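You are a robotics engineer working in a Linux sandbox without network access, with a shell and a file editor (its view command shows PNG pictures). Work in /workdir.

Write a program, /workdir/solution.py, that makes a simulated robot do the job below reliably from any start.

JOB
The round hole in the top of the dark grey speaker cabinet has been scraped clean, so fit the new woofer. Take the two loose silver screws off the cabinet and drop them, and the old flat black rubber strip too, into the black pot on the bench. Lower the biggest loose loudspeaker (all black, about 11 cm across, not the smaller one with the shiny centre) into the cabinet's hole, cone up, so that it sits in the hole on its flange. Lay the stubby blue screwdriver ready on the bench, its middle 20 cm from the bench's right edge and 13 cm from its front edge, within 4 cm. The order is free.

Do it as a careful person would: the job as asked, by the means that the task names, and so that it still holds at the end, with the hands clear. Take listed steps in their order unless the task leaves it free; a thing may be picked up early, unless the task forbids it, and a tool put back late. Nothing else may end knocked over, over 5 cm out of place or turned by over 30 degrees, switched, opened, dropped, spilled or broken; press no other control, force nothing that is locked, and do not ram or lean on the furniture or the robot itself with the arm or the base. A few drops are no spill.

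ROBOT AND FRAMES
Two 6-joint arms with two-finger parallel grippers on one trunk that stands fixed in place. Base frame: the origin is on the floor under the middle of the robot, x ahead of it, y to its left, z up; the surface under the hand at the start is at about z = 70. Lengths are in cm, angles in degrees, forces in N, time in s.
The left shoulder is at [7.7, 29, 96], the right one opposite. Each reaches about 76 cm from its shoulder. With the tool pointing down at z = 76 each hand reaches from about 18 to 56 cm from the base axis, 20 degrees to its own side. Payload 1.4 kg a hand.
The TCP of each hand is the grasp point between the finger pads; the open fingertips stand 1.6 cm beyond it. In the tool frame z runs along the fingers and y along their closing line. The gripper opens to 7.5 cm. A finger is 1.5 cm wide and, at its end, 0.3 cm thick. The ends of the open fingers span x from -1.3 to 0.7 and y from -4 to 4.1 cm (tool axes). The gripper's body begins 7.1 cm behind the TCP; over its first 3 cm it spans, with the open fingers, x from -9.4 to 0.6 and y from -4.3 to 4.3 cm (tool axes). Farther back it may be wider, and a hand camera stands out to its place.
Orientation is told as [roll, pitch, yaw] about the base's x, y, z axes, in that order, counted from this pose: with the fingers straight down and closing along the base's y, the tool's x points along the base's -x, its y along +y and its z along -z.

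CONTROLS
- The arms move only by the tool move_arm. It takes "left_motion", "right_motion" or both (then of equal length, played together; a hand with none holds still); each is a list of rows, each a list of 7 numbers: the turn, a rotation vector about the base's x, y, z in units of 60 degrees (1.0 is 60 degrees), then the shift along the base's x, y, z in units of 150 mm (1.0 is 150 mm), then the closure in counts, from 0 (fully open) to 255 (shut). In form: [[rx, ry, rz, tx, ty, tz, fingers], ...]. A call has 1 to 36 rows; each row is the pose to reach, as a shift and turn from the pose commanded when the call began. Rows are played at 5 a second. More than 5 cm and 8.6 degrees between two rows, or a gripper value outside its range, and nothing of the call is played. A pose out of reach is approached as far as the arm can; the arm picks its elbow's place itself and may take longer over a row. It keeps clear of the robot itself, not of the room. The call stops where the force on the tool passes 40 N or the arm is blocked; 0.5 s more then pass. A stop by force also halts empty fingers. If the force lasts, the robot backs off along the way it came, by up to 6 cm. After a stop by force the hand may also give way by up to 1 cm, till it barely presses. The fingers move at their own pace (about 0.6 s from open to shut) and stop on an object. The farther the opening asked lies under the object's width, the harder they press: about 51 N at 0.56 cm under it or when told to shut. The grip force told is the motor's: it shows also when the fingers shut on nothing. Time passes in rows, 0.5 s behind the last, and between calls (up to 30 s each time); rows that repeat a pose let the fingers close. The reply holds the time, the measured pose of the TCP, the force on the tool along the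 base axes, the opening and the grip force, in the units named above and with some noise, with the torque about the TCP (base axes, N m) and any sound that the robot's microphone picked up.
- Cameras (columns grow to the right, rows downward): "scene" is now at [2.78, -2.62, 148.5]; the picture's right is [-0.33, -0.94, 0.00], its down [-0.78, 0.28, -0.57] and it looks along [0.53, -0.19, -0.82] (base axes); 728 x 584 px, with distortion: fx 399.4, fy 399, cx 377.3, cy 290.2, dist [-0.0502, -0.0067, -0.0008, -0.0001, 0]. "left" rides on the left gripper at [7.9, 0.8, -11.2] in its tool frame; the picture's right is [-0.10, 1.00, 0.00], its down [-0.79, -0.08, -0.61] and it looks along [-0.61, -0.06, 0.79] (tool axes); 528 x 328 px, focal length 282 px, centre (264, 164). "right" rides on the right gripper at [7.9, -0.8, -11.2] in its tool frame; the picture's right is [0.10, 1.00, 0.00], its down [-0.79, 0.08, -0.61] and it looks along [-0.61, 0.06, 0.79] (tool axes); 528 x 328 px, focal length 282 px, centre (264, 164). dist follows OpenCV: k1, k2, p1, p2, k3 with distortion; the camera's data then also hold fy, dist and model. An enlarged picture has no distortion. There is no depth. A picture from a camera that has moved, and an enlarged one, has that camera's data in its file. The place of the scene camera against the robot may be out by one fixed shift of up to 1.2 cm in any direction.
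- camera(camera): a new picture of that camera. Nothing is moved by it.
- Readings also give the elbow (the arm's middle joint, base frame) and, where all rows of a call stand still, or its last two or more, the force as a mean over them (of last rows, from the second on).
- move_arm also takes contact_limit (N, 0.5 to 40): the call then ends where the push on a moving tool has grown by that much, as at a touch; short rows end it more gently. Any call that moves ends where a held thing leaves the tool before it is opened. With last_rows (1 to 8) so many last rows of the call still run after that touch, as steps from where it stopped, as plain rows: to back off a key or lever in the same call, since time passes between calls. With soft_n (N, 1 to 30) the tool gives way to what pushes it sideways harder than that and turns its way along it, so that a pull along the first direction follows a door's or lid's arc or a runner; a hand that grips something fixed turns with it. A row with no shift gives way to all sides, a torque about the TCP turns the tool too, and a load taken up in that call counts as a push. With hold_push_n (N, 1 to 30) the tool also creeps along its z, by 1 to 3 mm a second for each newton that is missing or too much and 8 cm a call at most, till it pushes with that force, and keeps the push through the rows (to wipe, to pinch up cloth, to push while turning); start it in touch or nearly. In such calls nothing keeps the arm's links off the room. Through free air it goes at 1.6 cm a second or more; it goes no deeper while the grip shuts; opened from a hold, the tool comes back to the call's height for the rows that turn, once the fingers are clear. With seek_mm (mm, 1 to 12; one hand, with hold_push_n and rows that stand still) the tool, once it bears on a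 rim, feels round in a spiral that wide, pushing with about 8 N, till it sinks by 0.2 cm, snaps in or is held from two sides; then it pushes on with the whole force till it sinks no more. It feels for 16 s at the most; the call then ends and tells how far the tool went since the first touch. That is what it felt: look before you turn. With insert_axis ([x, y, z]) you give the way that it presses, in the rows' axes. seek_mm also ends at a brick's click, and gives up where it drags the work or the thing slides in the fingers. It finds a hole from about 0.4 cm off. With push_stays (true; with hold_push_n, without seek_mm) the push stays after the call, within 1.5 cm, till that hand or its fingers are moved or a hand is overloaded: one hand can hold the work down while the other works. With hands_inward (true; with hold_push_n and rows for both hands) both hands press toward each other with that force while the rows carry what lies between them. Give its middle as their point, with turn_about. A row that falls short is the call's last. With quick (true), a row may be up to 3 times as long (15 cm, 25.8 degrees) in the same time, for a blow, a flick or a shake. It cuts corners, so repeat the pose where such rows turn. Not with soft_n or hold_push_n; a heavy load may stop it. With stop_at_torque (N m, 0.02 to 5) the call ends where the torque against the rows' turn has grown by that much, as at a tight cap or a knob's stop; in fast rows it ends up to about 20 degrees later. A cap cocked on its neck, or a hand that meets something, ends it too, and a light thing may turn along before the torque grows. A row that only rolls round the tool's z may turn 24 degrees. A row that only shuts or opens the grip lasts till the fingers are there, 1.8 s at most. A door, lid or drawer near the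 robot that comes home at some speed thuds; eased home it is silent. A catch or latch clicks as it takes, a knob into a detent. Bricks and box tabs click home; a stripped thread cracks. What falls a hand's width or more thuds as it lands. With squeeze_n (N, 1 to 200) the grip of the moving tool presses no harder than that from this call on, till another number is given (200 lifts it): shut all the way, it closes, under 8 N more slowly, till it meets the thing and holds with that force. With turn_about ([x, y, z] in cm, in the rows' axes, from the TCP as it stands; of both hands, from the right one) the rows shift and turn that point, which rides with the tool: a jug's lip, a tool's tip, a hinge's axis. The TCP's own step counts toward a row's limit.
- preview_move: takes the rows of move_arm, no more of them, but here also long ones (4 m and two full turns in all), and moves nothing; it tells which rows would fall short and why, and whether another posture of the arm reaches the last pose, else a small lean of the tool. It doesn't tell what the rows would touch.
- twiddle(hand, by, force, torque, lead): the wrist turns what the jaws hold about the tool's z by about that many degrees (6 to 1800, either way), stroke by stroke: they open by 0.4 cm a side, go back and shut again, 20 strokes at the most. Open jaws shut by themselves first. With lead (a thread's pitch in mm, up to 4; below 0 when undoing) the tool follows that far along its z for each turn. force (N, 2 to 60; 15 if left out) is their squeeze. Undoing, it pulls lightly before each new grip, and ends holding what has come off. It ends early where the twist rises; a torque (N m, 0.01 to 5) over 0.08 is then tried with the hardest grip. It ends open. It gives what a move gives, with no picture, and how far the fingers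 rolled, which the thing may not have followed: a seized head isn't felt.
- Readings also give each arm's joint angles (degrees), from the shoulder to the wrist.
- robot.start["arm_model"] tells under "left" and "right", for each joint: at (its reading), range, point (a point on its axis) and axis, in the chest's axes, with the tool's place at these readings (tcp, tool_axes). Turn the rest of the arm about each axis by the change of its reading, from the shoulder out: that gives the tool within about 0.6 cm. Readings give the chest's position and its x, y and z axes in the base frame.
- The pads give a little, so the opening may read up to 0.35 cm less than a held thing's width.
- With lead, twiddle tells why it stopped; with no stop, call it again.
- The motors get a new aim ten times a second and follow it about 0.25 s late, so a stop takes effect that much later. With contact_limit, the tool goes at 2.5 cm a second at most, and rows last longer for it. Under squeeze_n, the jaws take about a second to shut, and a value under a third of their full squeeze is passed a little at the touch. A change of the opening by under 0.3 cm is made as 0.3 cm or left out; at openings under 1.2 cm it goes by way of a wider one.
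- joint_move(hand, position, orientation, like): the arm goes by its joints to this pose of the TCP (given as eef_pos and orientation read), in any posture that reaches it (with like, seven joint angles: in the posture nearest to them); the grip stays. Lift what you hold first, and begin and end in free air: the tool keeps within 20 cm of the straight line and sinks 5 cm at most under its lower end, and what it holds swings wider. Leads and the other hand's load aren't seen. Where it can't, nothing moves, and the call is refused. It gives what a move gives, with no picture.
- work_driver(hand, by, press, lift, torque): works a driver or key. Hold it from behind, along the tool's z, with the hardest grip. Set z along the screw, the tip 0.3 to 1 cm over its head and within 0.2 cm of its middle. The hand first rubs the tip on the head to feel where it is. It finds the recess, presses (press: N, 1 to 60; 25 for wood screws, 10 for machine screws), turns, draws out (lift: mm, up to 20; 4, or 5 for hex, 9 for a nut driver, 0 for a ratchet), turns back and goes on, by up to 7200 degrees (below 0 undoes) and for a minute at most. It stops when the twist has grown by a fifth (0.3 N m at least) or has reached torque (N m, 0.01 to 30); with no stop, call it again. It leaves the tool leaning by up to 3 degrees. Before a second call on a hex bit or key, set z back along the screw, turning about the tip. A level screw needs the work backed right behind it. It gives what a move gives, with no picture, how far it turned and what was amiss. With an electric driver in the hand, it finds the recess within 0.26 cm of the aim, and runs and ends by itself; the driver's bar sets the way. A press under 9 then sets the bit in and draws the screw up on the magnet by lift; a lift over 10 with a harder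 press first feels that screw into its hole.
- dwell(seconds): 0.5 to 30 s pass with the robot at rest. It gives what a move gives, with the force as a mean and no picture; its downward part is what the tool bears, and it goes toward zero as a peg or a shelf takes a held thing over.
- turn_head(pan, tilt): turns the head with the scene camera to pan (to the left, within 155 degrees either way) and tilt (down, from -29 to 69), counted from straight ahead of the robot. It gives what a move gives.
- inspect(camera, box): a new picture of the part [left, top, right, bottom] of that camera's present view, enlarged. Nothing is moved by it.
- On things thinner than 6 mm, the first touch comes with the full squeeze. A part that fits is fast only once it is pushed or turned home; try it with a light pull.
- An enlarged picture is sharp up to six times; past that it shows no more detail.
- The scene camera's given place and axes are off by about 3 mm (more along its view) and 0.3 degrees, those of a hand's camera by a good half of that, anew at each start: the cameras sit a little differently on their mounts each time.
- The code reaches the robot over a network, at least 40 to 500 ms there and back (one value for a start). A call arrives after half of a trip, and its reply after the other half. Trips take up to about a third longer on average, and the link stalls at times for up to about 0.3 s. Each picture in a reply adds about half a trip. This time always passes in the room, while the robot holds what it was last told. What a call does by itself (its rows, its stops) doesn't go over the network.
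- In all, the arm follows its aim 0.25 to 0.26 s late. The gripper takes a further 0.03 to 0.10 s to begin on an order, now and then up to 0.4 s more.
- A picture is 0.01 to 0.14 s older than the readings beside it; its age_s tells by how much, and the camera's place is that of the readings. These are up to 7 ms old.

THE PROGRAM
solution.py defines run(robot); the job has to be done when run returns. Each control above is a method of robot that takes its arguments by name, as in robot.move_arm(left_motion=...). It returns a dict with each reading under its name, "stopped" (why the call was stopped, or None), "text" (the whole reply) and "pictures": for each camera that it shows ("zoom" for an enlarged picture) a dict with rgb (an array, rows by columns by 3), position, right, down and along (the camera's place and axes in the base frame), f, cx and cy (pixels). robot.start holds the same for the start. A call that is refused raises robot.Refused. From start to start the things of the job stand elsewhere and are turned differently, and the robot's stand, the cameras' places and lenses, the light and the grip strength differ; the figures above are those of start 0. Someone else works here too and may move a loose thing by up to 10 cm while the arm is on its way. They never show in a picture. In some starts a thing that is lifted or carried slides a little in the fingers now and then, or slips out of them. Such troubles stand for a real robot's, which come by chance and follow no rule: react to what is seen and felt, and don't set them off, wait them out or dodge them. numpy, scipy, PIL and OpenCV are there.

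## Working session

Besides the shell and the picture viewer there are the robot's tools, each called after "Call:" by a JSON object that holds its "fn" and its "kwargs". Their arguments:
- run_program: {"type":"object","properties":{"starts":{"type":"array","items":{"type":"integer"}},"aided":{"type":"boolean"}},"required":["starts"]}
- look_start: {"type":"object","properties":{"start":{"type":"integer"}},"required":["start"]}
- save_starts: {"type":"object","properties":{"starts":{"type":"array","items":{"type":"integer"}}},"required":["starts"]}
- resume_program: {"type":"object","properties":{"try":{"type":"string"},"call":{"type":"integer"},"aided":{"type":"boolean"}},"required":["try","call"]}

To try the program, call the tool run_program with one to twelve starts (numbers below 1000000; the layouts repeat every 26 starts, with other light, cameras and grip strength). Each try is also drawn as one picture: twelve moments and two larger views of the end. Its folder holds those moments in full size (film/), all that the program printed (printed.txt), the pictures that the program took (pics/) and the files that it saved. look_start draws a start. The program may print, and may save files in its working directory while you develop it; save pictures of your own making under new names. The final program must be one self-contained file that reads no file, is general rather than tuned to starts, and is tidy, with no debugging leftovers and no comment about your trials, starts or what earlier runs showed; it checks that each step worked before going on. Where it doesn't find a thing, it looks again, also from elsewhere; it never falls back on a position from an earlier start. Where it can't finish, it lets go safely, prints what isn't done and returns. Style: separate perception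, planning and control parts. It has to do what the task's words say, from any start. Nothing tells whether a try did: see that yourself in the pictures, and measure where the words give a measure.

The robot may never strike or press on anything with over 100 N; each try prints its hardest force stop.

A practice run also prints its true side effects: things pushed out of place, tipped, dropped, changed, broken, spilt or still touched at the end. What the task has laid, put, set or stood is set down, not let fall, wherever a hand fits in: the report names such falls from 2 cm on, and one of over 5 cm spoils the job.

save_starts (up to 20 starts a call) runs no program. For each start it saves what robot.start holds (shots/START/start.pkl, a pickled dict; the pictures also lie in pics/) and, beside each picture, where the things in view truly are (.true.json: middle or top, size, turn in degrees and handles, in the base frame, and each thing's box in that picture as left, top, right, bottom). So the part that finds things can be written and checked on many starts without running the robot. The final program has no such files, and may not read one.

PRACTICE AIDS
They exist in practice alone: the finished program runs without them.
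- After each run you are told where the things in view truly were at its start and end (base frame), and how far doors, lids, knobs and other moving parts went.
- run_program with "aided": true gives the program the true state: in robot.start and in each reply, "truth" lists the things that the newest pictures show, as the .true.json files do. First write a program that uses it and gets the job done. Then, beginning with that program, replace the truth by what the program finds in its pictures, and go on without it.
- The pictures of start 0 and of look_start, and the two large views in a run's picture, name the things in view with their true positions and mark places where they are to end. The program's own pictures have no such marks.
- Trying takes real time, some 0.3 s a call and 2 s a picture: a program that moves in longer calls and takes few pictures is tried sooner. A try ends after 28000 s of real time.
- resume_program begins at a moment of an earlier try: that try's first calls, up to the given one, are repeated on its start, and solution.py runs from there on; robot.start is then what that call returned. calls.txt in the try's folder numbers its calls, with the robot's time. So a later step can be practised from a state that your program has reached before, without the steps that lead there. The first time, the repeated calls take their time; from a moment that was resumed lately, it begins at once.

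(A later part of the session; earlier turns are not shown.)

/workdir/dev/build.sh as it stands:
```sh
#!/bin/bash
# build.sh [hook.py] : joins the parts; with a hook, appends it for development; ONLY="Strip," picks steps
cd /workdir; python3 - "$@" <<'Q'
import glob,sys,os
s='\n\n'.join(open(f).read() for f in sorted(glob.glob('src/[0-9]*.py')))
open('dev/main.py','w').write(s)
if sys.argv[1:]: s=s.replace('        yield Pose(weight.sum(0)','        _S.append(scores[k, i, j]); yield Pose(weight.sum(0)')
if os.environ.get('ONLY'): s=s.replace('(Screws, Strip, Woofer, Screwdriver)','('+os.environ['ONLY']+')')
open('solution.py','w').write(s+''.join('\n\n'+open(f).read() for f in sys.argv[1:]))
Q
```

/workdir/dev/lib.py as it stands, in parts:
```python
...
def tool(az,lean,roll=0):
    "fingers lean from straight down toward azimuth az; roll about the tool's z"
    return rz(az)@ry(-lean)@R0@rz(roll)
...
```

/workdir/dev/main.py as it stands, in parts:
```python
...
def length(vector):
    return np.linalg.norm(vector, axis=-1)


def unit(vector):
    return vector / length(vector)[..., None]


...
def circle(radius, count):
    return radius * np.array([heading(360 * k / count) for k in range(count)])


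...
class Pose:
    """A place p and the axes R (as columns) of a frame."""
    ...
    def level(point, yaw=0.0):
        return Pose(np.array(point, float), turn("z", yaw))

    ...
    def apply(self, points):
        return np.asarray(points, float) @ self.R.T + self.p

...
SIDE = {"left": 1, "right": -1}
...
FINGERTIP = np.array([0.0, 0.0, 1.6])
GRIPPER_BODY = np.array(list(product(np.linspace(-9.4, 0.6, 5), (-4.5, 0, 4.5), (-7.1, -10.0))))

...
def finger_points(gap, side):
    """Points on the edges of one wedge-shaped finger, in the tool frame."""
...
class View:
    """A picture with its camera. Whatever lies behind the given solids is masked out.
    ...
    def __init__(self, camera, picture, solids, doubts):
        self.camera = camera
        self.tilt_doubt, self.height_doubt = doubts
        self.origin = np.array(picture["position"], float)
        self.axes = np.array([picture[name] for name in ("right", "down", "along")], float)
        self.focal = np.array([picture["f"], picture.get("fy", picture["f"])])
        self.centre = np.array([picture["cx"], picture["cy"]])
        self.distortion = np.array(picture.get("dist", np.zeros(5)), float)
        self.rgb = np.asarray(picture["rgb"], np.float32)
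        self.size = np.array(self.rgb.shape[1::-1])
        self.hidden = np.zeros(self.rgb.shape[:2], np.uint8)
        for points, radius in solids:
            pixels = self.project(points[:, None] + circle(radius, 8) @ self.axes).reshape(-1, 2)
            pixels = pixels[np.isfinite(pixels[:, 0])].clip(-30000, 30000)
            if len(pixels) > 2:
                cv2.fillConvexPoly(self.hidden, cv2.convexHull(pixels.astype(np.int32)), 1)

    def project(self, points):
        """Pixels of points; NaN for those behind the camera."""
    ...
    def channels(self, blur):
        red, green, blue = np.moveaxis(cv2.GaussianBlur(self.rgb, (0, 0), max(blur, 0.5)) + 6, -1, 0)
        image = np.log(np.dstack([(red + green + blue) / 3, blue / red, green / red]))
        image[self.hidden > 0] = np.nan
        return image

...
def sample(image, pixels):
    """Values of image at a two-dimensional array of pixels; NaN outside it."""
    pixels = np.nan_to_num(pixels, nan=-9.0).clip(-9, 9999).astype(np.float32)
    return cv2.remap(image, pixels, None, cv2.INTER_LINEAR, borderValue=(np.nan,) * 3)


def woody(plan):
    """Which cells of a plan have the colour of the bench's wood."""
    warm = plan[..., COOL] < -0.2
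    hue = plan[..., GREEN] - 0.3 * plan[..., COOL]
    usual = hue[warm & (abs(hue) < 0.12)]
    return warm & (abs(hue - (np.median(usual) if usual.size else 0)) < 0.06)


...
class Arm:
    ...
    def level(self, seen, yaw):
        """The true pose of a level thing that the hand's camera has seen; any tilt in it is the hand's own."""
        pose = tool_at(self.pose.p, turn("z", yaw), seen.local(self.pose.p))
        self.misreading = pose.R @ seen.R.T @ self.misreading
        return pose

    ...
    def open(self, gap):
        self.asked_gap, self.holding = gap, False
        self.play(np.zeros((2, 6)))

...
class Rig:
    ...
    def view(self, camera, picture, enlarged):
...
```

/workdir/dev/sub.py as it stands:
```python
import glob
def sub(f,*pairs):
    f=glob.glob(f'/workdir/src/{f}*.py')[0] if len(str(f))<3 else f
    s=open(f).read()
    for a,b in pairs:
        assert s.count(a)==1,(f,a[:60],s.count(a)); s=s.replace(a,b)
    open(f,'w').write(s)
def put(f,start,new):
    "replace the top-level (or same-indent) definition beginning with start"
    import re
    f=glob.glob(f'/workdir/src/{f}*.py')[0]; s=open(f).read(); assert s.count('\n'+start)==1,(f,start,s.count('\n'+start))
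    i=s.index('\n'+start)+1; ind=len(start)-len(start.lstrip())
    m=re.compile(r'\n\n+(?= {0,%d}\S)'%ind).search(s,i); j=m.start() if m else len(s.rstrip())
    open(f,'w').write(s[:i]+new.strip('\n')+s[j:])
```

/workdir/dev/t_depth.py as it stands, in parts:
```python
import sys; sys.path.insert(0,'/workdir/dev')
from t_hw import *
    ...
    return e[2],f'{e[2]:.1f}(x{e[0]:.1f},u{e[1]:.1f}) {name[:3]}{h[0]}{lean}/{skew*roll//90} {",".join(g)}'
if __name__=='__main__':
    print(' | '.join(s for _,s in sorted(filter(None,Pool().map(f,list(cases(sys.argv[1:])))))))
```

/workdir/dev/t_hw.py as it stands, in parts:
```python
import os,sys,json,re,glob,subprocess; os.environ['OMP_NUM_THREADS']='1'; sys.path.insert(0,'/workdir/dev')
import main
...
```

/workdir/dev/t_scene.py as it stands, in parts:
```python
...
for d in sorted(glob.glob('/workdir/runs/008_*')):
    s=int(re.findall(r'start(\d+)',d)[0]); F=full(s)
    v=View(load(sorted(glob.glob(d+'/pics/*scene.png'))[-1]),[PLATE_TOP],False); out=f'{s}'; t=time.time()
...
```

View /tmp/m.png

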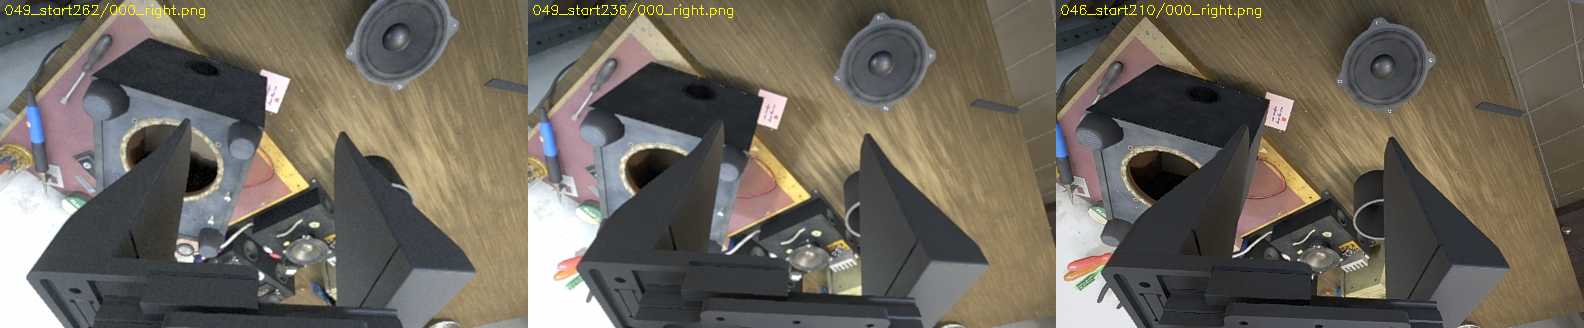

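```bash
cd /workdir && cat > dev/t_cam.py <<'E'
import os,sys,json,re,glob; os.environ['OMP_NUM_THREADS']='1'; sys.path.insert(0,'/workdir/dev')
from main import *
np.set_printoptions(precision=2,suppress=True,linewidth=170)
def files():
    F={}
    for f in sorted(glob.glob('/workdir/runs/*/pics/000_left.png')):
        s=int(re.search(r'start(\d+)',f)[1])
        if abs(json.load(open(f[:-3]+'json'))['position'][2]-112.55)<.3: F.setdefault(s,f)
    return F
def load(f,h):
    "a view in the tool frame"
    f=f.replace('left',h); P=json.load(open(f[:-3]+'json')); P['rgb']=cv2.imread(f)[...,::-1]; s=SIDE[h]
    u,_,vt=np.linalg.svd(np.array([[-.1*s,1,0],[-.79,-.08*s,-.61],[-.61,-.06*s,.79]])); A=u@vt
    P.update(position=(7.9,.8*s,-11.2),right=A[0],down=A[1],along=A[2]); return View(h,P,[],(3,1.5))
if __name__=='__main__':
    F=files(); print(len(F),{(load(f,'left').focal[0],*load(f,'left').size) for f in F.values()})
    v=load(F[210],'right'); im=np.median([load(f,'right').rgb for f in F.values()]+[load(f,'left').rgb[:,::-1] for f in F.values()],0)
    im=cv2.resize((255*(im[...,::-1]/255)**.7).astype(np.uint8),None,fx=3,fy=3,interpolation=cv2.INTER_CUBIC)
    for side in(-1,1):
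        for p in v.project(finger_points(7.5,side)): cv2.circle(im,tuple((3*p).astype(int)),2,(0,0,255),-1)
    cv2.imwrite('/tmp/m.png',im[330:900,100:1450])
E
python3 dev/t_cam.py | cut -c1-400
```

```text
100 {(np.float64(281.8), np.int64(528), np.int64(328))}
```

View /tmp/m.png

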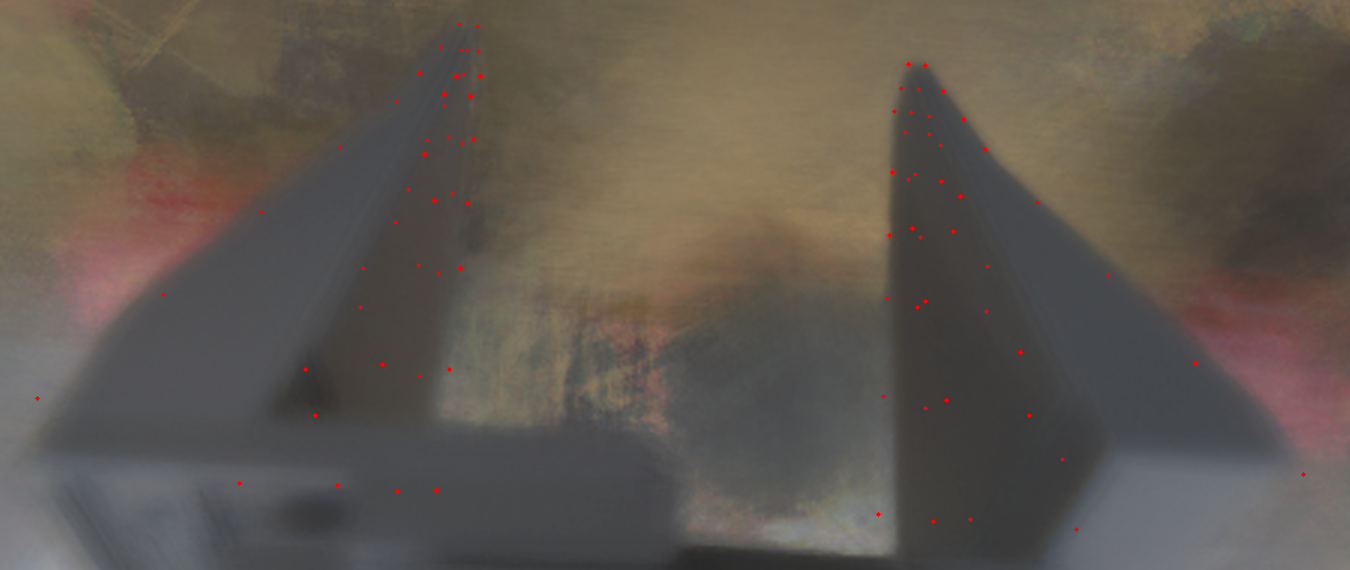

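```bash
cd /workdir && cat > /tmp/e.py <<'E'
import sys; sys.path.insert(0,'/workdir/dev')
from sub import *
sub('1',('''GRIPPER_BODY = ''','''FINGER_OUTLINE = np.array([(-7.4, 3.75, -6.0), (-3.9, 3.75, -2.0), (-1.2, 3.75, 0.8), (0.6, 3.75, 1.6), (0.6, 4.05, 1.6),
                           (0.6, 4.45, -0.8), (0.6, 5.4, -3.4), (0.6, 5.95, -5.0)])    # open, from the hand's camera
GRIPPER_BODY = '''))
sub('2',('''def woody(plan):''','''def camera_shift(view, tool):
    """How far a hand's camera is from its stated place, in its own axes, as the open fingers' outline shows."""
    image, shift = view.channels(0.7), np.zeros(3)
    corners = tool.apply([FINGER_OUTLINE * (1, side, 1) for side in (-1, 1)])
    outline = np.linspace(corners[:, :-1], corners[:, 1:], 10)[1:-1]
    normals = unit(np.gradient(view.project(outline), axis=0)).reshape(-1, 2)[:, ::-1] * (1, -1)
    for step in (0.08, 0.015):
        shifts = shift + step * np.array(list(product(range(-9, 10), range(-9, 10), range(-24, 25))))
        pixels = view.project(outline.reshape(-1, 3) - (shifts @ view.axes)[:, None])
        contrast = length(sample(image, pixels + 1.2 * normals) - sample(image, pixels - 1.2 * normals))
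        shift = shifts[(np.tanh(np.nan_to_num(contrast) / 0.3).mean(1) - 0.02 * length(shifts) ** 2).argmax()]
    return shift


def woody(plan):'''))
E
python3 /tmp/e.py; bash dev/build.sh dev/hook.py; cat > dev/t_cam2.py <<'E'
import sys; sys.path.insert(0,'/workdir/dev')
from t_cam import *
import main
from scipy.optimize import minimize
F=files(); V=[(s,h,load(f,h)) for s,f in F.items() for h in SIDE]; I=Pose.level((0,0,0)); IM=[v.channels(.7) for _,_,v in V]
def score(O,S):
    c=np.array([O*(1,side,1) for side in(-1,1)]); o=np.linspace(c[:,:-1],c[:,1:],10)[1:-1]; out=[]
    for (s,h,v),im,sh in zip(V,IM,S):
        p=v.project(o-sh@v.axes); n=unit(np.gradient(p,axis=0)).reshape(1,-1,2)[...,::-1]*(1,-1); p=p.reshape(1,-1,2)
        out.append(np.tanh(length(sample(im,p+1.2*n)-sample(im,p-1.2*n))/.3).mean())
    return np.array(out)
idx=([0,1,2,3,4,5,5,6,7],[0,0,0,2,1,1,2,1,1])
def mk(x): O=main.FINGER_OUTLINE.copy(); O[idx]=x; O[4,2]=O[3,2]; return O
for it in range(int(sys.argv[1])):
    S=np.array([camera_shift(v,I) for _,_,v in V]); sc=score(main.FINGER_OUTLINE,S)
    print('mean L',S[::2].mean(0),'R',S[1::2].mean(0),'sd',S.std(0),'max',abs(S).max(0),'score',np.percentile(sc,[0,5,50,100]))
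    if it==int(sys.argv[1])-1: break
    S[::2]-=(S[::2].mean(0)+S[1::2].mean(0)*(-1,1,1))/2; S[1::2]-=S[1::2].mean(0)+S[::2].mean(0)*(-1,1,1)
    x0=main.FINGER_OUTLINE[idx]
    r=minimize(lambda x:-score(mk(x),S).mean(),x0,method='Nelder-Mead',options=dict(maxfev=500,initial_simplex=np.vstack([x0,x0+.05*np.eye(len(x0))])))
    main.FINGER_OUTLINE=mk(r.x).round(2); print(main.FINGER_OUTLINE.tolist(),r.fun)
print(*[f'{s}{h[0]}{x}' for (s,h,v),x in zip(V,S) if s in(262,236,172,186,154,111,191) or abs(x).max()>.7])
E
time python3 dev/t_cam2.py 3
```

```text
Still running in the background as job /tmp/bash_jobs.1000/7aa5a3777ae8 (pid 10893).
```

```bash
cat /tmp/bash_jobs.1000/7aa5a3777ae8/stdout
```

```text
mean L [0.03 0.05 0.03] R [0.01 0.04 0.03] sd [0.12 0.11 0.2 ] max [0.34 0.32 0.62] score [nan nan nan nan]
[[-7.4, 3.75, -6.0], [-3.9, 3.75, -2.0], [-1.2, 3.75, 0.8], [0.6, 3.75, 1.6], [0.6, 4.05, 1.6], [0.6, 4.45, -0.8], [0.6, 5.4, -3.4], [0.6, 5.95, -5.0]] nan
mean L [0.03 0.05 0.03] R [0.01 0.04 0.03] sd [0.12 0.11 0.2 ] max [0.34 0.32 0.62] score [nan nan nan nan]
[[-7.4, 3.75, -6.0], [-3.9, 3.75, -2.0], [-1.2, 3.75, 0.8], [0.6, 3.75, 1.6], [0.6, 4.05, 1.6], [0.6, 4.45, -0.8], [0.6, 5.4, -3.4], [0.6, 5.95, -5.0]] nan
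mean L [0.03 0.05 0.03] R [0.01 0.04 0.03] sd [0.12 0.11 0.2 ] max [0.34 0.32 0.62] score [nan nan nan nan]
111l[0.16 0.08 0.19] 111r[ 0.01 -0.05 -0.28] 154l[-0.03 -0.13  0.52] 154r[0.1  0.07 0.05] 172l[ 0.21 -0.04 -0.01] 172r[-0.03 -0.04 -0.4 ] 186l[-0.05 -0.13 -0.04] 186r[0.  0.  0.1] 191l[-0.17  0.05  0.34] 191r[-0.07  0.07 -0.05] 236l[ 0.03 -0.03 -0.16] 236r[-0.07 -0.03 -0.15] 262l[ 0.08 -0.01 -0.16] 262r[-0.03 -0.01  0.49]
```

```bash
cd /workdir && cat > /tmp/v.py <<'E'
import sys; sys.path.insert(0,'/workdir/dev')
from t_cam import *
F=files(); I=Pose.level((0,0,0)); ims=[]
for s,h in((262,'right'),(172,'right')):
    v=load(F[s],h); sh=camera_shift(v,I); print(sh,np.isnan(v.channels(.7)).sum())
    im=cv2.resize((255*(v.rgb[...,::-1]/255)**.7).astype(np.uint8),None,fx=3,fy=3,interpolation=cv2.INTER_CUBIC)
    for side in(-1,1):
        p=v.project(FINGER_OUTLINE*(1,side,1)-sh@v.axes); cv2.polylines(im,[(3*p+1).astype(np.int32)],False,(0,0,255)); print(p[0],p[-1])
    ims.append(im[330:880,50:1480])
cv2.imwrite('/tmp/m.png',np.vstack(ims))
E
python3 /tmp/v.py
```

```text
[-0.03 -0.01  0.49] 0
[166.17 355.29] [ 72.08 215.71]
[328.84 361.43] [447.33 240.4 ]
[-0.03 -0.04 -0.4 ] 0
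[172.55 343.22] [ 90.19 211.43]
[324.75 349.36] [431.26 234.26]
```

View /tmp/m.png

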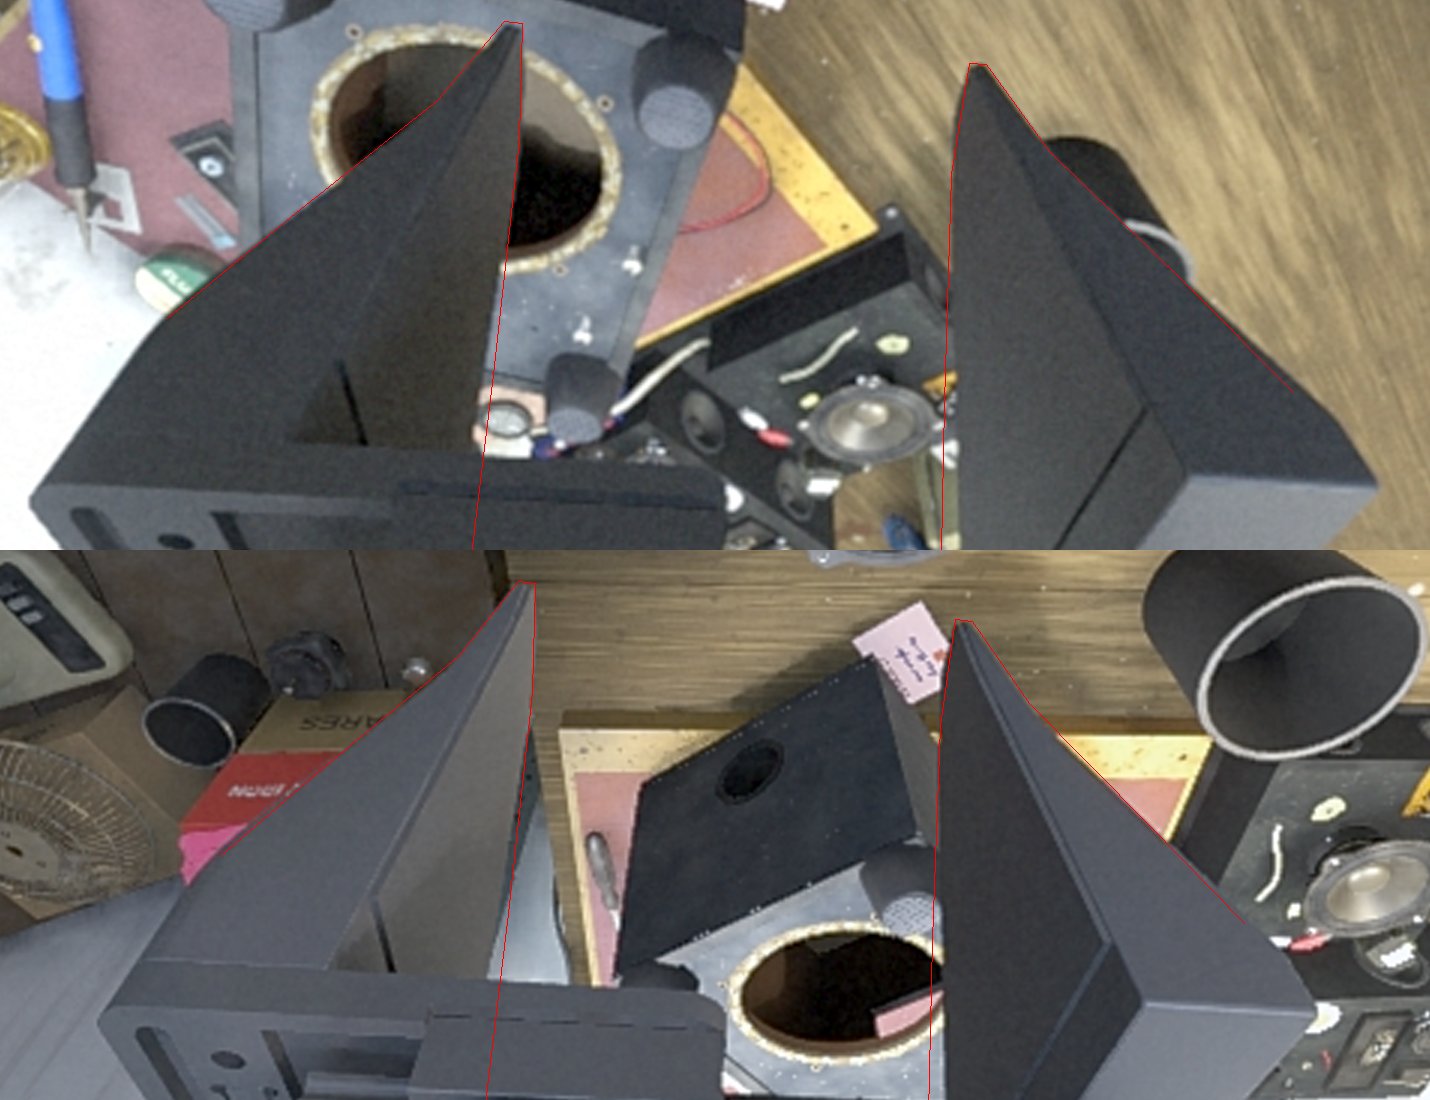

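```bash
cd /workdir; wc -l src/*; cat src/1_geometry.py
```

```text
  219 src/1_geometry.py
  448 src/2_perception.py
  369 src/3_planning.py
  171 src/4_control.py
  105 src/5_skills.py
  382 src/6_job.py
 1694 total
"""Fit a woofer into a speaker cabinet and tidy the bench.

Lengths are in cm and angles in degrees, in the robot's base frame. The head
camera finds the things; before each grasp the hand's own camera measures them
again, so that errors in the arm's readings cancel out.

Parts: geometry, perception, planning, control, skills, the job.
"""
from contextlib import suppress
from dataclasses import dataclass, field, replace
from functools import lru_cache
from itertools import islice, product, takewhile

import cv2
import numpy as np
from scipy import ndimage
from scipy.optimize import least_squares
from scipy.spatial.transform import Rotation

# Sizes of the things.
BENCH_Z = 70.0
CABINET_Z = BENCH_Z + 16.9           # the top panel; its frame is at the hole, x along the long side
CABINET_X = (-8.15, 12.9)
CABINET_HALF_WIDTH = 8.55
CABINET_FEET = [(x, y) for x in (-6.45, 11.05) for y in (-6.85, 6.85)]
FOOT_RADIUS, FOOT_HEIGHT = 1.6, 2.6
HOLE_RING = 5.5                      # radius of the pale ring round the hole
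PILOT_HOLES = 4.3                    # the four of them are so far from the hole's middle along x and y
POT_Z, POT_RING = BENCH_Z + 8.5, 5.1
WOOFER_HEIGHT = 4.8                  # its frame is on top of the flange, x through an ear
WOOFER_RADIUS, MAGNET_RADIUS, EAR_RADIUS, EYELET_RADIUS = 5.65, 3.4, 6.65, 6.05
DRIVER_RADIUS, DRIVER_HANDLE = 1.65, -2.4   # its frame is at its middle, x toward the blade
SCREW_RADIUS, SCREW_HEAD = 0.3, 1.3  # heights of the head's middle when it lies and when it stands

EDGES = {"front edge": 0, "right edge": 90}     # the bench's edges, with the way from each onto the bench


class Failed(Exception):
    """A step did not work out; it may be tried again."""


# --------------------------------------------------------------------------
# Geometry
# --------------------------------------------------------------------------

UP = np.array([0.0, 0.0, 1.0])


def turn(axis, degrees):
    return Rotation.from_euler(axis, degrees, degrees=True).as_matrix()


def heading(degrees):
    return np.array([np.cos(np.radians(degrees)), np.sin(np.radians(degrees)), 0.0])


def bearing(vector):
    return float(np.degrees(np.arctan2(vector[1], vector[0])))


def wrap(degrees, period=360.0):
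    return (degrees + period / 2) % period - period / 2


def length(vector):
    return np.linalg.norm(vector, axis=-1)


def unit(vector):
    return vector / length(vector)[..., None]


def at_height(point, z):
    return np.array([point[0], point[1], z], float)


def circle(radius, count):
    return radius * np.array([heading(360 * k / count) for k in range(count)])


@dataclass(frozen=True, eq=False)
class Pose:
    """A place p and the axes R (as columns) of a frame."""
    p: np.ndarray
    R: np.ndarray

    @staticmethod
    def level(point, yaw=0.0):
        return Pose(np.array(point, float), turn("z", yaw))

    @property
    def yaw(self):
        return bearing(self.R[:, 0])

    @property
    def tilt(self):
        return float(np.degrees(np.arccos(np.clip(self.R[2, 2], -1, 1))))

    def apply(self, points):
        return np.asarray(points, float) @ self.R.T + self.p

    def local(self, points):
        return (np.asarray(points, float) - self.p) @ self.R

    def __matmul__(self, other):
        return Pose(self.apply(other.p), self.R @ other.R)

    def inverse(self):
        return Pose(-self.p @ self.R, self.R.T)

    def shifted(self, shift):
        return Pose(self.p + shift, self.R)

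    def moved(self, step):
        """This pose after a step: a rotation vector in degrees, then a shift."""
        return Pose(self.p + step[3:], Rotation.from_rotvec(step[:3], degrees=True).as_matrix() @ self.R)

    def step_to(self, other):
        return np.r_[Rotation.from_matrix(other.R @ self.R.T).as_rotvec(degrees=True), other.p - self.p]


def tool_axes(azimuth, lean, roll=0.0):
    """Axes of a tool that leans from straight down toward azimuth, then rolls about its fingers."""
    return turn("z", azimuth) @ turn("y", 180 - lean) @ turn("z", roll)


@dataclass(frozen=True, eq=False)
class Block:
    """An upright box whose top is centred on frame, widened all round by radius."""
    frame: Pose
    half_size: tuple = (0.0, 0.0)
    radius: float = 0.0
    depth: float = 200.0

    def distance(self, points):
        local = self.frame.local(points)
        beyond = abs(local[..., :2]) - self.half_size
        aside = length(beyond.clip(0)) + beyond.max(-1).clip(max=0) - self.radius
        above = np.maximum(local[..., 2], -self.depth - local[..., 2])
        return np.hypot(aside.clip(0), above.clip(0)) + np.maximum(aside, above).clip(max=0)


# --------------------------------------------------------------------------
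# The robot's shape and kinematics. A solid is a pair (points, radius): their
# hull, thickened by the radius. A posture is the six joint angles: swing,
# shoulder, elbow, wrist pitch, wrist yaw, roll.
# --------------------------------------------------------------------------

SIDE = {"left": 1, "right": -1}
EYE = np.array([3.0, 0.0, 148.0])
PLATE = Block(Pose.level((4.8, 0.0, 86.2)), (12.0, 43.0), depth=5.4)     # the arms stand on it
PLATE_POINTS = PLATE.frame.apply(list(product((-12, 0, 12), np.linspace(-43, 43, 23), (0, -PLATE.depth))))
# The straighter the elbow, the worse the arm follows its orders; so it stays well short of its true limit.
JOINT_LIMITS = np.array([(-148, 148), (-88, 118), (30, 175), (-88, 88), (-88, 88), (-118, 118)], float)
STEADY_ELBOW = 60
SHOULDER_OFFSET, UPPER_ARM, FOREARM, FOREARM_CRANK, WRIST_LINK = 2.0, 26.4, 25.22, 13.76, 7.4
WRIST = np.array([-4.4, 0.0, -16.63])      # these three in the tool frame
CAMERA = np.array([7.9, 0.0, -11.2])
FINGERTIP = np.array([0.0, 0.0, 1.6])
FINGER_OUTLINE = np.array([(-7.4, 3.75, -6.0), (-3.9, 3.75, -2.0), (-1.2, 3.75, 0.8), (0.6, 3.75, 1.6), (0.6, 4.05, 1.6),
                           (0.6, 4.45, -0.8), (0.6, 5.4, -3.4), (0.6, 5.95, -5.0)])    # open, from the hand's camera
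GRIPPER_BODY = np.array(list(product(np.linspace(-9.4, 0.6, 5), (-4.5, 0, 4.5), (-7.1, -10.0))))


def shoulder(hand):
    return np.array([6.0, 30.0 * SIDE[hand], 96.0])


def posture(hand, pose):
    """The posture for a tool pose; out of reach, the elbow comes out beyond its limit."""
    wrist = pose.apply(WRIST) - shoulder(hand)
    swing = bearing(wrist)
    pitch, yaw, roll = Rotation.from_matrix(turn("z", -swing) @ pose.R @ turn("y", -90)).as_euler("YZX")
    out = length(wrist[:2]) - SHOULDER_OFFSET - WRIST_LINK * np.cos(pitch)
    up = wrist[2] + WRIST_LINK * np.sin(pitch)
    bend = np.arccos(np.clip((out ** 2 + up ** 2 - UPPER_ARM ** 2 - FOREARM ** 2) / (2 * UPPER_ARM * FOREARM), -1, 1))
    lift = np.arctan2(out, up) - np.arctan2(FOREARM * np.sin(bend), UPPER_ARM + FOREARM * np.cos(bend))
    return (np.degrees([0, lift, bend, pitch - lift - bend, yaw, roll])
            + (swing, 0, FOREARM_CRANK, 90 - FOREARM_CRANK, 0, 0))


def joint_margin(angles):
    return min((angles - JOINT_LIMITS[:, 0]).min(), (JOINT_LIMITS[:, 1] - angles).min())


def skeleton(hand, angles):
    """The places of the joints in a posture, and the tool's pose."""
    swing, lift, elbow, pitch, yaw, roll = angles
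    slopes = np.radians([90, lift, lift + elbow - FOREARM_CRANK, lift + elbow + pitch])[:, None]
    links = np.c_[[SHOULDER_OFFSET, UPPER_ARM, FOREARM, WRIST_LINK]]
    joints = shoulder(hand) + np.cumsum(links * (np.sin(slopes) * heading(swing) + np.cos(slopes) * UP), 0)
    axes = (turn("z", swing) @ turn("YZX", (lift + elbow + pitch - 90, yaw, roll)) @ turn("y", 90))
    return joints, Pose(joints[-1] - axes @ WRIST, axes)


@lru_cache
def finger_points(gap, side):
    """Points on the edges of one wedge-shaped finger, in the tool frame."""
    points = []
    for z in (1.6, 0.8, 0.0, -0.8, -2.0, -3.4, -4.8, -6.2):
        thickness = np.interp(-z, (-1.6, 0.8, 6.2), (0.3, 0.7, 2.6))
        for x, y in product(np.linspace(0.6, z - 2.0, 3), (0, thickness)):
            points.append((x, side * (gap / 2 + y), z))
    return np.array(points)


def finger_solids(tool, gap):
    return [(tool.apply(finger_points(gap, side)), 0.1) for side in (-1, 1)]


def arm_solids(joints, tool):
    """The gripper's body, the camera, the gripper's motor, the wrist, the wrist's motor and the forearm."""
    outward = np.cross(unit(joints[3] - joints[2]), heading(bearing(joints[3] - joints[0]) + 90))
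    return [(tool.apply(GRIPPER_BODY), 0.2),
            (tool.apply([CAMERA, CAMERA - (4, 0, 1)]), 2.2),
            (tool.apply([WRIST + (0, 0, 4.5)]), 3.2),
            (np.linspace(joints[2], joints[3], 3), 4.3),
            (joints[3] + np.outer((4, 7.5), outward), 3.9),
            (np.linspace(joints[1], joints[2], 6), 4.0)]
```

```bash
cd /workdir; cat src/4_control.py src/5_skills.py
```

```text
# --------------------------------------------------------------------------
# Control: moving the arms and taking pictures
# --------------------------------------------------------------------------

ROW_SHIFT, ROW_TURN, MOST_ROWS = 3.6, 7.0, 36
EMPTY_GAP, FULL_SQUEEZE, GENTLE_SQUEEZE = 0.06, 200, 30
FRICTION_LAG = np.array([0.21, 0.62, 0.25, 0.23, 0.25, 0.27])    # by how much each joint trails its aim


class Arm:
    """One arm. Steps are reckoned from where it is, so what its soft joints sag stays made up for."""

    def __init__(self, rig, hand):
        self.rig, self.hand = rig, hand
        self.asked_gap = FULL_GAP
        self.holding = False
        self.lag = np.zeros(6)
        self.misreading = np.eye(3)     # the turn from the hand's axes as read to its true ones, where known

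    @property
    def pose(self):
        readings = self.rig.readings
        return Pose(np.array(readings[self.hand + "_eef_pos"], float),
                    self.misreading @ turn("xyz", readings[self.hand + "_orientation"]) @ tool_axes(0, 0))

    @property
    def gap(self):
        return self.rig.readings[self.hand + "_finger_gap"]

    def solids(self):
        joints, _ = skeleton(self.hand, posture(self.hand, self.pose))
        return (finger_solids(self.pose, self.gap) + arm_solids(joints, self.pose)
                + [(np.array([joints[0] - 5 * UP, joints[1]]), 6.0)])

    def level(self, seen, yaw):
        """The true pose of a level thing that the hand's camera has seen; any tilt in it is the hand's own."""
        pose = tool_at(self.pose.p, turn("z", yaw), seen.local(self.pose.p))
        self.misreading = pose.R @ seen.R.T @ self.misreading
        return pose

    def play(self, steps, **options):
        closure = 255 * (1 - self.asked_gap / FULL_GAP)
        rows = [[*map(float, step / (60, 60, 60, 15, 15, 15)), closure] for step in steps]
        stopped = self.rig.call("move_arm", **{self.hand + "_motion": rows}, **options)["stopped"]
        if self.holding and self.gap < EMPTY_GAP:
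            self.holding = False
            raise Failed("it slipped out of the fingers")
        if stopped:
            raise Failed(f"the {self.hand} arm was stopped: {stopped}")

    def follow(self, path, pace=1.0):
        """Pass through the poses, easing in and out of each call."""
        path = [self.pose, *path]
        steps = np.array([here.step_to(there) for here, there in zip(path, path[1:])])
        rows = np.cumsum(np.r_[0, np.maximum(length(steps[:, :3]) / ROW_TURN, length(steps[:, 3:]) / ROW_SHIFT)])

        def pose_at(row):
            share, index = np.modf(np.interp(row, rows, np.linspace(0, len(steps) - 1e-9, len(rows))))
            return path[int(index)].moved(share * steps[int(index)])

        stops = np.linspace(0, rows[-1], int(rows[-1] / 24) + 2)
        for first, last in zip(stops, stops[1:]):
            count = min(int(np.pi / 2 * (last - first) / pace) + 3, MOST_ROWS)
            eased = (1 - np.cos(np.linspace(0, np.pi, count + 1))) / 2
            self.lead([pose_at(row) for row in first + (last - first) * eased])

    def lead(self, poses):
        """One call from the first pose through the others, each joint aimed ahead by its friction."""
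        postures = [posture(self.hand, pose) for pose in poses]
        lags = [self.lag]
        for change in np.diff(postures, axis=0):
            lags.append((lags[-1] + (2 * change).clip(-0.6, 0.6)).clip(-FRICTION_LAG, FRICTION_LAG))
        start, *aims = (skeleton(self.hand, angles + lag - self.lag)[1] for angles, lag in zip(postures, lags))
        expected = posture(self.hand, self.pose) + postures[-1] - postures[0]
        self.play([start.step_to(aim) for aim in aims])
        self.lag = (lags[-1] + expected - posture(self.hand, self.pose)).clip(-FRICTION_LAG, FRICTION_LAG)

    def shift(self, vector, pace=0.4):
        self.follow([self.pose.shifted(vector)], pace)

    def settle(self, goal, tolerance, tries=4):
        """Work off what friction has left between the tool and goal."""
        for _ in range(tries):
            error = self.pose.step_to(goal)
            if length(error[3:]) < tolerance and length(error[:3]) < 3:
                break
            self.follow([self.pose.moved(0.7 * error)], 0.4)

    def move(self, goal, tolerance, pace=0.4, tries=4):
        self.follow([goal], pace)
        self.settle(goal, tolerance, tries)

    def lift(self, height):
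        """Rise by height, also where the aim lay far below what the hand rested on."""
        self.move(self.pose.shifted(height * UP), 0.25 * height, tries=2)

    def touch(self):
        """Creep down till the fingers, or what they hold, rest on something."""
        self.play(np.zeros((14, 6)), hold_push_n=5, insert_axis=[0, 0, -1])

    def open(self, gap):
        self.asked_gap, self.holding = gap, False
        self.play(np.zeros((2, 6)))

    def loosen(self):
        self.open(max(self.asked_gap, min(self.gap + 1, FULL_GAP)))

    def grip(self, thickest, squeeze=FULL_SQUEEZE, shift=(0, 0, 0)):
        """Shut the fingers on a thing, moving by shift meanwhile."""
        self.asked_gap = 0.0
        self.play(np.outer((0.3, 0.65, 1, 1, 1), (0, 0, 0, *shift)), squeeze_n=squeeze)
        self.holding = EMPTY_GAP <= self.gap <= thickest
        if not self.holding:
            raise Failed(f"the fingers shut to {self.gap} cm")

    def grip_on_ground(self, width, squeeze=FULL_SQUEEZE):
        """Grip a thing narrower than width as low as the ground lets both fingertips come."""
        self.touch()
        self.open(width)
        self.touch()
        self.grip(width - 0.1, squeeze)


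class Rig:
    """The robot with its arms, cameras and latest readings."""

    def __init__(self, robot):
        self.robot, self.readings = robot, dict(robot.start)
        self.arms = {hand: Arm(self, hand) for hand in SIDE}
        self.wide_views = {}

    def call(self, control, **arguments):
        try:
            reply = getattr(self.robot, control)(**arguments)
        except self.robot.Refused as refusal:
            raise Failed(f"{control} was refused: {refusal}") from refusal
        self.readings.update(reply)
        return reply

    def turn_head(self, pan, tilt):
        if length(np.subtract(self.readings["head pan, tilt"], (pan, tilt))) > 1:
            self.call("turn_head", pan=pan, tilt=tilt)
            self.wide_views.pop("scene", None)

    def mount(self, camera):
        return self.arms[camera].pose if camera in self.arms else Pose.level((0, 0, 0))

    def view(self, camera, picture, enlarged):
        if camera in self.arms:
            arm = self.arms[camera]
            picture = picture | {axis: arm.misreading @ picture[axis] for axis in ("right", "down", "along")}
            picture["position"] = arm.pose.p + arm.misreading @ (picture["position"] - arm.pose.p)
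            return View(camera, picture, arm.solids()[:3] + [(PLATE_POINTS, 0.5)], (3.0, 1.5))
        solids = [solid for arm in self.arms.values() for solid in arm.solids()]
        return View(camera, picture, solids + [(PLATE_POINTS, 1.0)], (0.3, 0.7 if enlarged else 0.01))

    def look(self, camera):
        view = self.view(camera, self.call("camera", camera=camera)["pictures"][camera], enlarged=False)
        self.wide_views[camera] = view, self.mount(camera)
        return view

    def look_closely(self, camera, point, reach):
        """An enlarged view of what lies within reach of point."""
        if camera not in self.wide_views:
            self.look(camera)
        wide, mount = self.wide_views[camera]
        point = mount.apply(self.mount(camera).local(point))
        half = wide.size * np.clip(reach * wide.scale(point) / wide.size[1], 1 / 12, 1 / 2)
        middle = np.nan_to_num(wide.project(point)).clip(half, wide.size - half)
        box = [int(edge) for edge in (*(middle - half), *(middle + half))]
        return self.view(camera, self.call("inspect", camera=camera, box=box)["pictures"]["zoom"], enlarged=True)
# --------------------------------------------------------------------------
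# Skills: getting about and looking round
# --------------------------------------------------------------------------

AHEAD = Pose.level((45, 0, BENCH_Z))
HEAD_TURNS = ((0, 54), (-35, 60), (35, 60))                     # counted from straight across the bench
BLIND_SPOTS = np.array([(x, y + aside, BENCH_Z) for x, aside in ((26, 0), (22, 10))
                        for y in (-3, -45, -24, 18)])           # where the plate is in the head's way
ON_BENCH = {"woofer": WOOFER, "screwdriver": DRIVER, "strip": STRIP, "screw": SCREW_ON_WOOD}


class Worker:
    """The robot, together with what it knows of the scene."""

    def __init__(self, robot):
        self.rig, self.scene = Rig(robot), Scene()

    def travel(self, arm, goal, pace=1.0, load=()):
        """Bring an arm to goal round whatever is in the way."""
        arm.misreading = np.eye(3)
        arm.follow(Space(arm.hand, self.scene.blocks(), arm.gap, load=load).route(arm.pose, goal), pace)

    def park(self, but=None):
        for arm in self.rig.arms.values():
            if arm is not but and length(arm.pose.p - parking(arm.hand).p) > 5:
                self.travel(arm, parking(arm.hand))

    def ready(self, hand, gap=FULL_GAP):
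        """An arm with its fingers set, the other one out of its way."""
        arm = self.rig.arms[hand]
        self.park(but=arm)
        arm.open(gap)
        return arm

    def inspect(self, point, reach):
        """An enlarged view from the head, which turns toward point unless it has that well in view."""
        sight, (pan, tilt) = unit(point - EYE), self.rig.readings["head pan, tilt"]
        if sight @ tool_axes(pan, 90 - tilt)[:, 2] < np.cos(np.radians(27)):
            self.rig.turn_head(bearing(sight), 50)
        return self.rig.look_closely("scene", point, reach)

    def views(self):
        """Views of the bench: from the head with the arms parked, then from the hands."""
        self.park()
        for pan, tilt in HEAD_TURNS:
            self.rig.turn_head(self.scene.bench.yaw + pan, tilt)
            yield self.rig.look("scene")
        if "cabinet" in self.scene.poses:
            for spot in BLIND_SPOTS:
                hand, pose = plan_look_down(self.scene, spot)
                if not self.rig.arms[hand].holding:
                    self.travel(self.ready(hand), pose)
                    yield self.rig.look(hand)

    def survey(self, *wanted):
        """Note where things are, from as many views as it takes to see the wanted ones. Returns the names seen."""
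        seen = set(self.scene.bench.edges) - set(wanted)
        things = [name for name in ON_BENCH if name != "screw" or name in wanted]
        for view in self.views():
            seen |= {name for name in ("pot", "cabinet") if name not in seen and self.note(name, view)}
            if "cabinet" in self.scene.poses:
                seen |= {name for name in things if name not in seen and self.note(name, view)}
                seen |= {name for name in EDGES if name not in seen and self.note_edge(name, view, seen)}
            if seen.issuperset(wanted):
                return seen
        raise Failed("can't find the " + " and the ".join(set(wanted) - seen))

    def note(self, name, view):
        if name == "pot":
            pose = find_ring(view, POT, POT_RING, AHEAD, 60)
        elif name == "cabinet":
            pose = self.find_cabinet(view)
        else:
            pose = self.find_thing(ON_BENCH[name], view)
        if pose:
            if not self.scene.poses:
                self.scene.bench.yaw = bench_yaw(view, pose.p)
            self.scene.poses[name] = Pose.level(pose.p, pose.yaw)
        return bool(pose)

    def note_edge(self, name, view, seen):
        """Where the screwdriver shows too, the edge is reckoned from it, so that the camera's error drops out."""
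        bench, (middle, reach) = self.scene.bench, self.scene.edge_area(name)
        edge = find_edge(view, middle, bench.inward(name), reach)
        if edge:
            if view.camera == "scene":
                bench.yaw = wrap(edge.yaw - EDGES[name])
            driver = "screwdriver" in seen and confirm(view, DRIVER, self.scene.poses["screwdriver"].p)
            bench.edges[name] = edge.p + (self.scene.poses["screwdriver"].p - driver.p if driver else 0)
        return bool(edge)

    def find_cabinet(self, view):
        hole = find_ring(view, HOLE, HOLE_RING, AHEAD, 60)
        close = hole and self.rig.look_closely(view.camera, hole.p, 13)
        hole = hole and fit_ring(close, hole, HOLE_RING)
        return hole and Pose.level(hole.p, cabinet_yaw(close, hole.p))

    def find_thing(self, pattern, view):
        """The pose of a thing on the bench that also stands up to a closer look, or None."""
        area = self.scene.bare if pattern is SCREW_ON_WOOD else self.scene.in_front
        for rough in islice(find_on_bench(view, pattern, AHEAD.p, 50, area), 4):
            pose = confirm(self.rig.look_closely(view.camera, rough.p, 10), pattern, rough.p)
            if pose:
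                return Pose(at_height(pose.p, pattern.z), pose.R)
        return None
```

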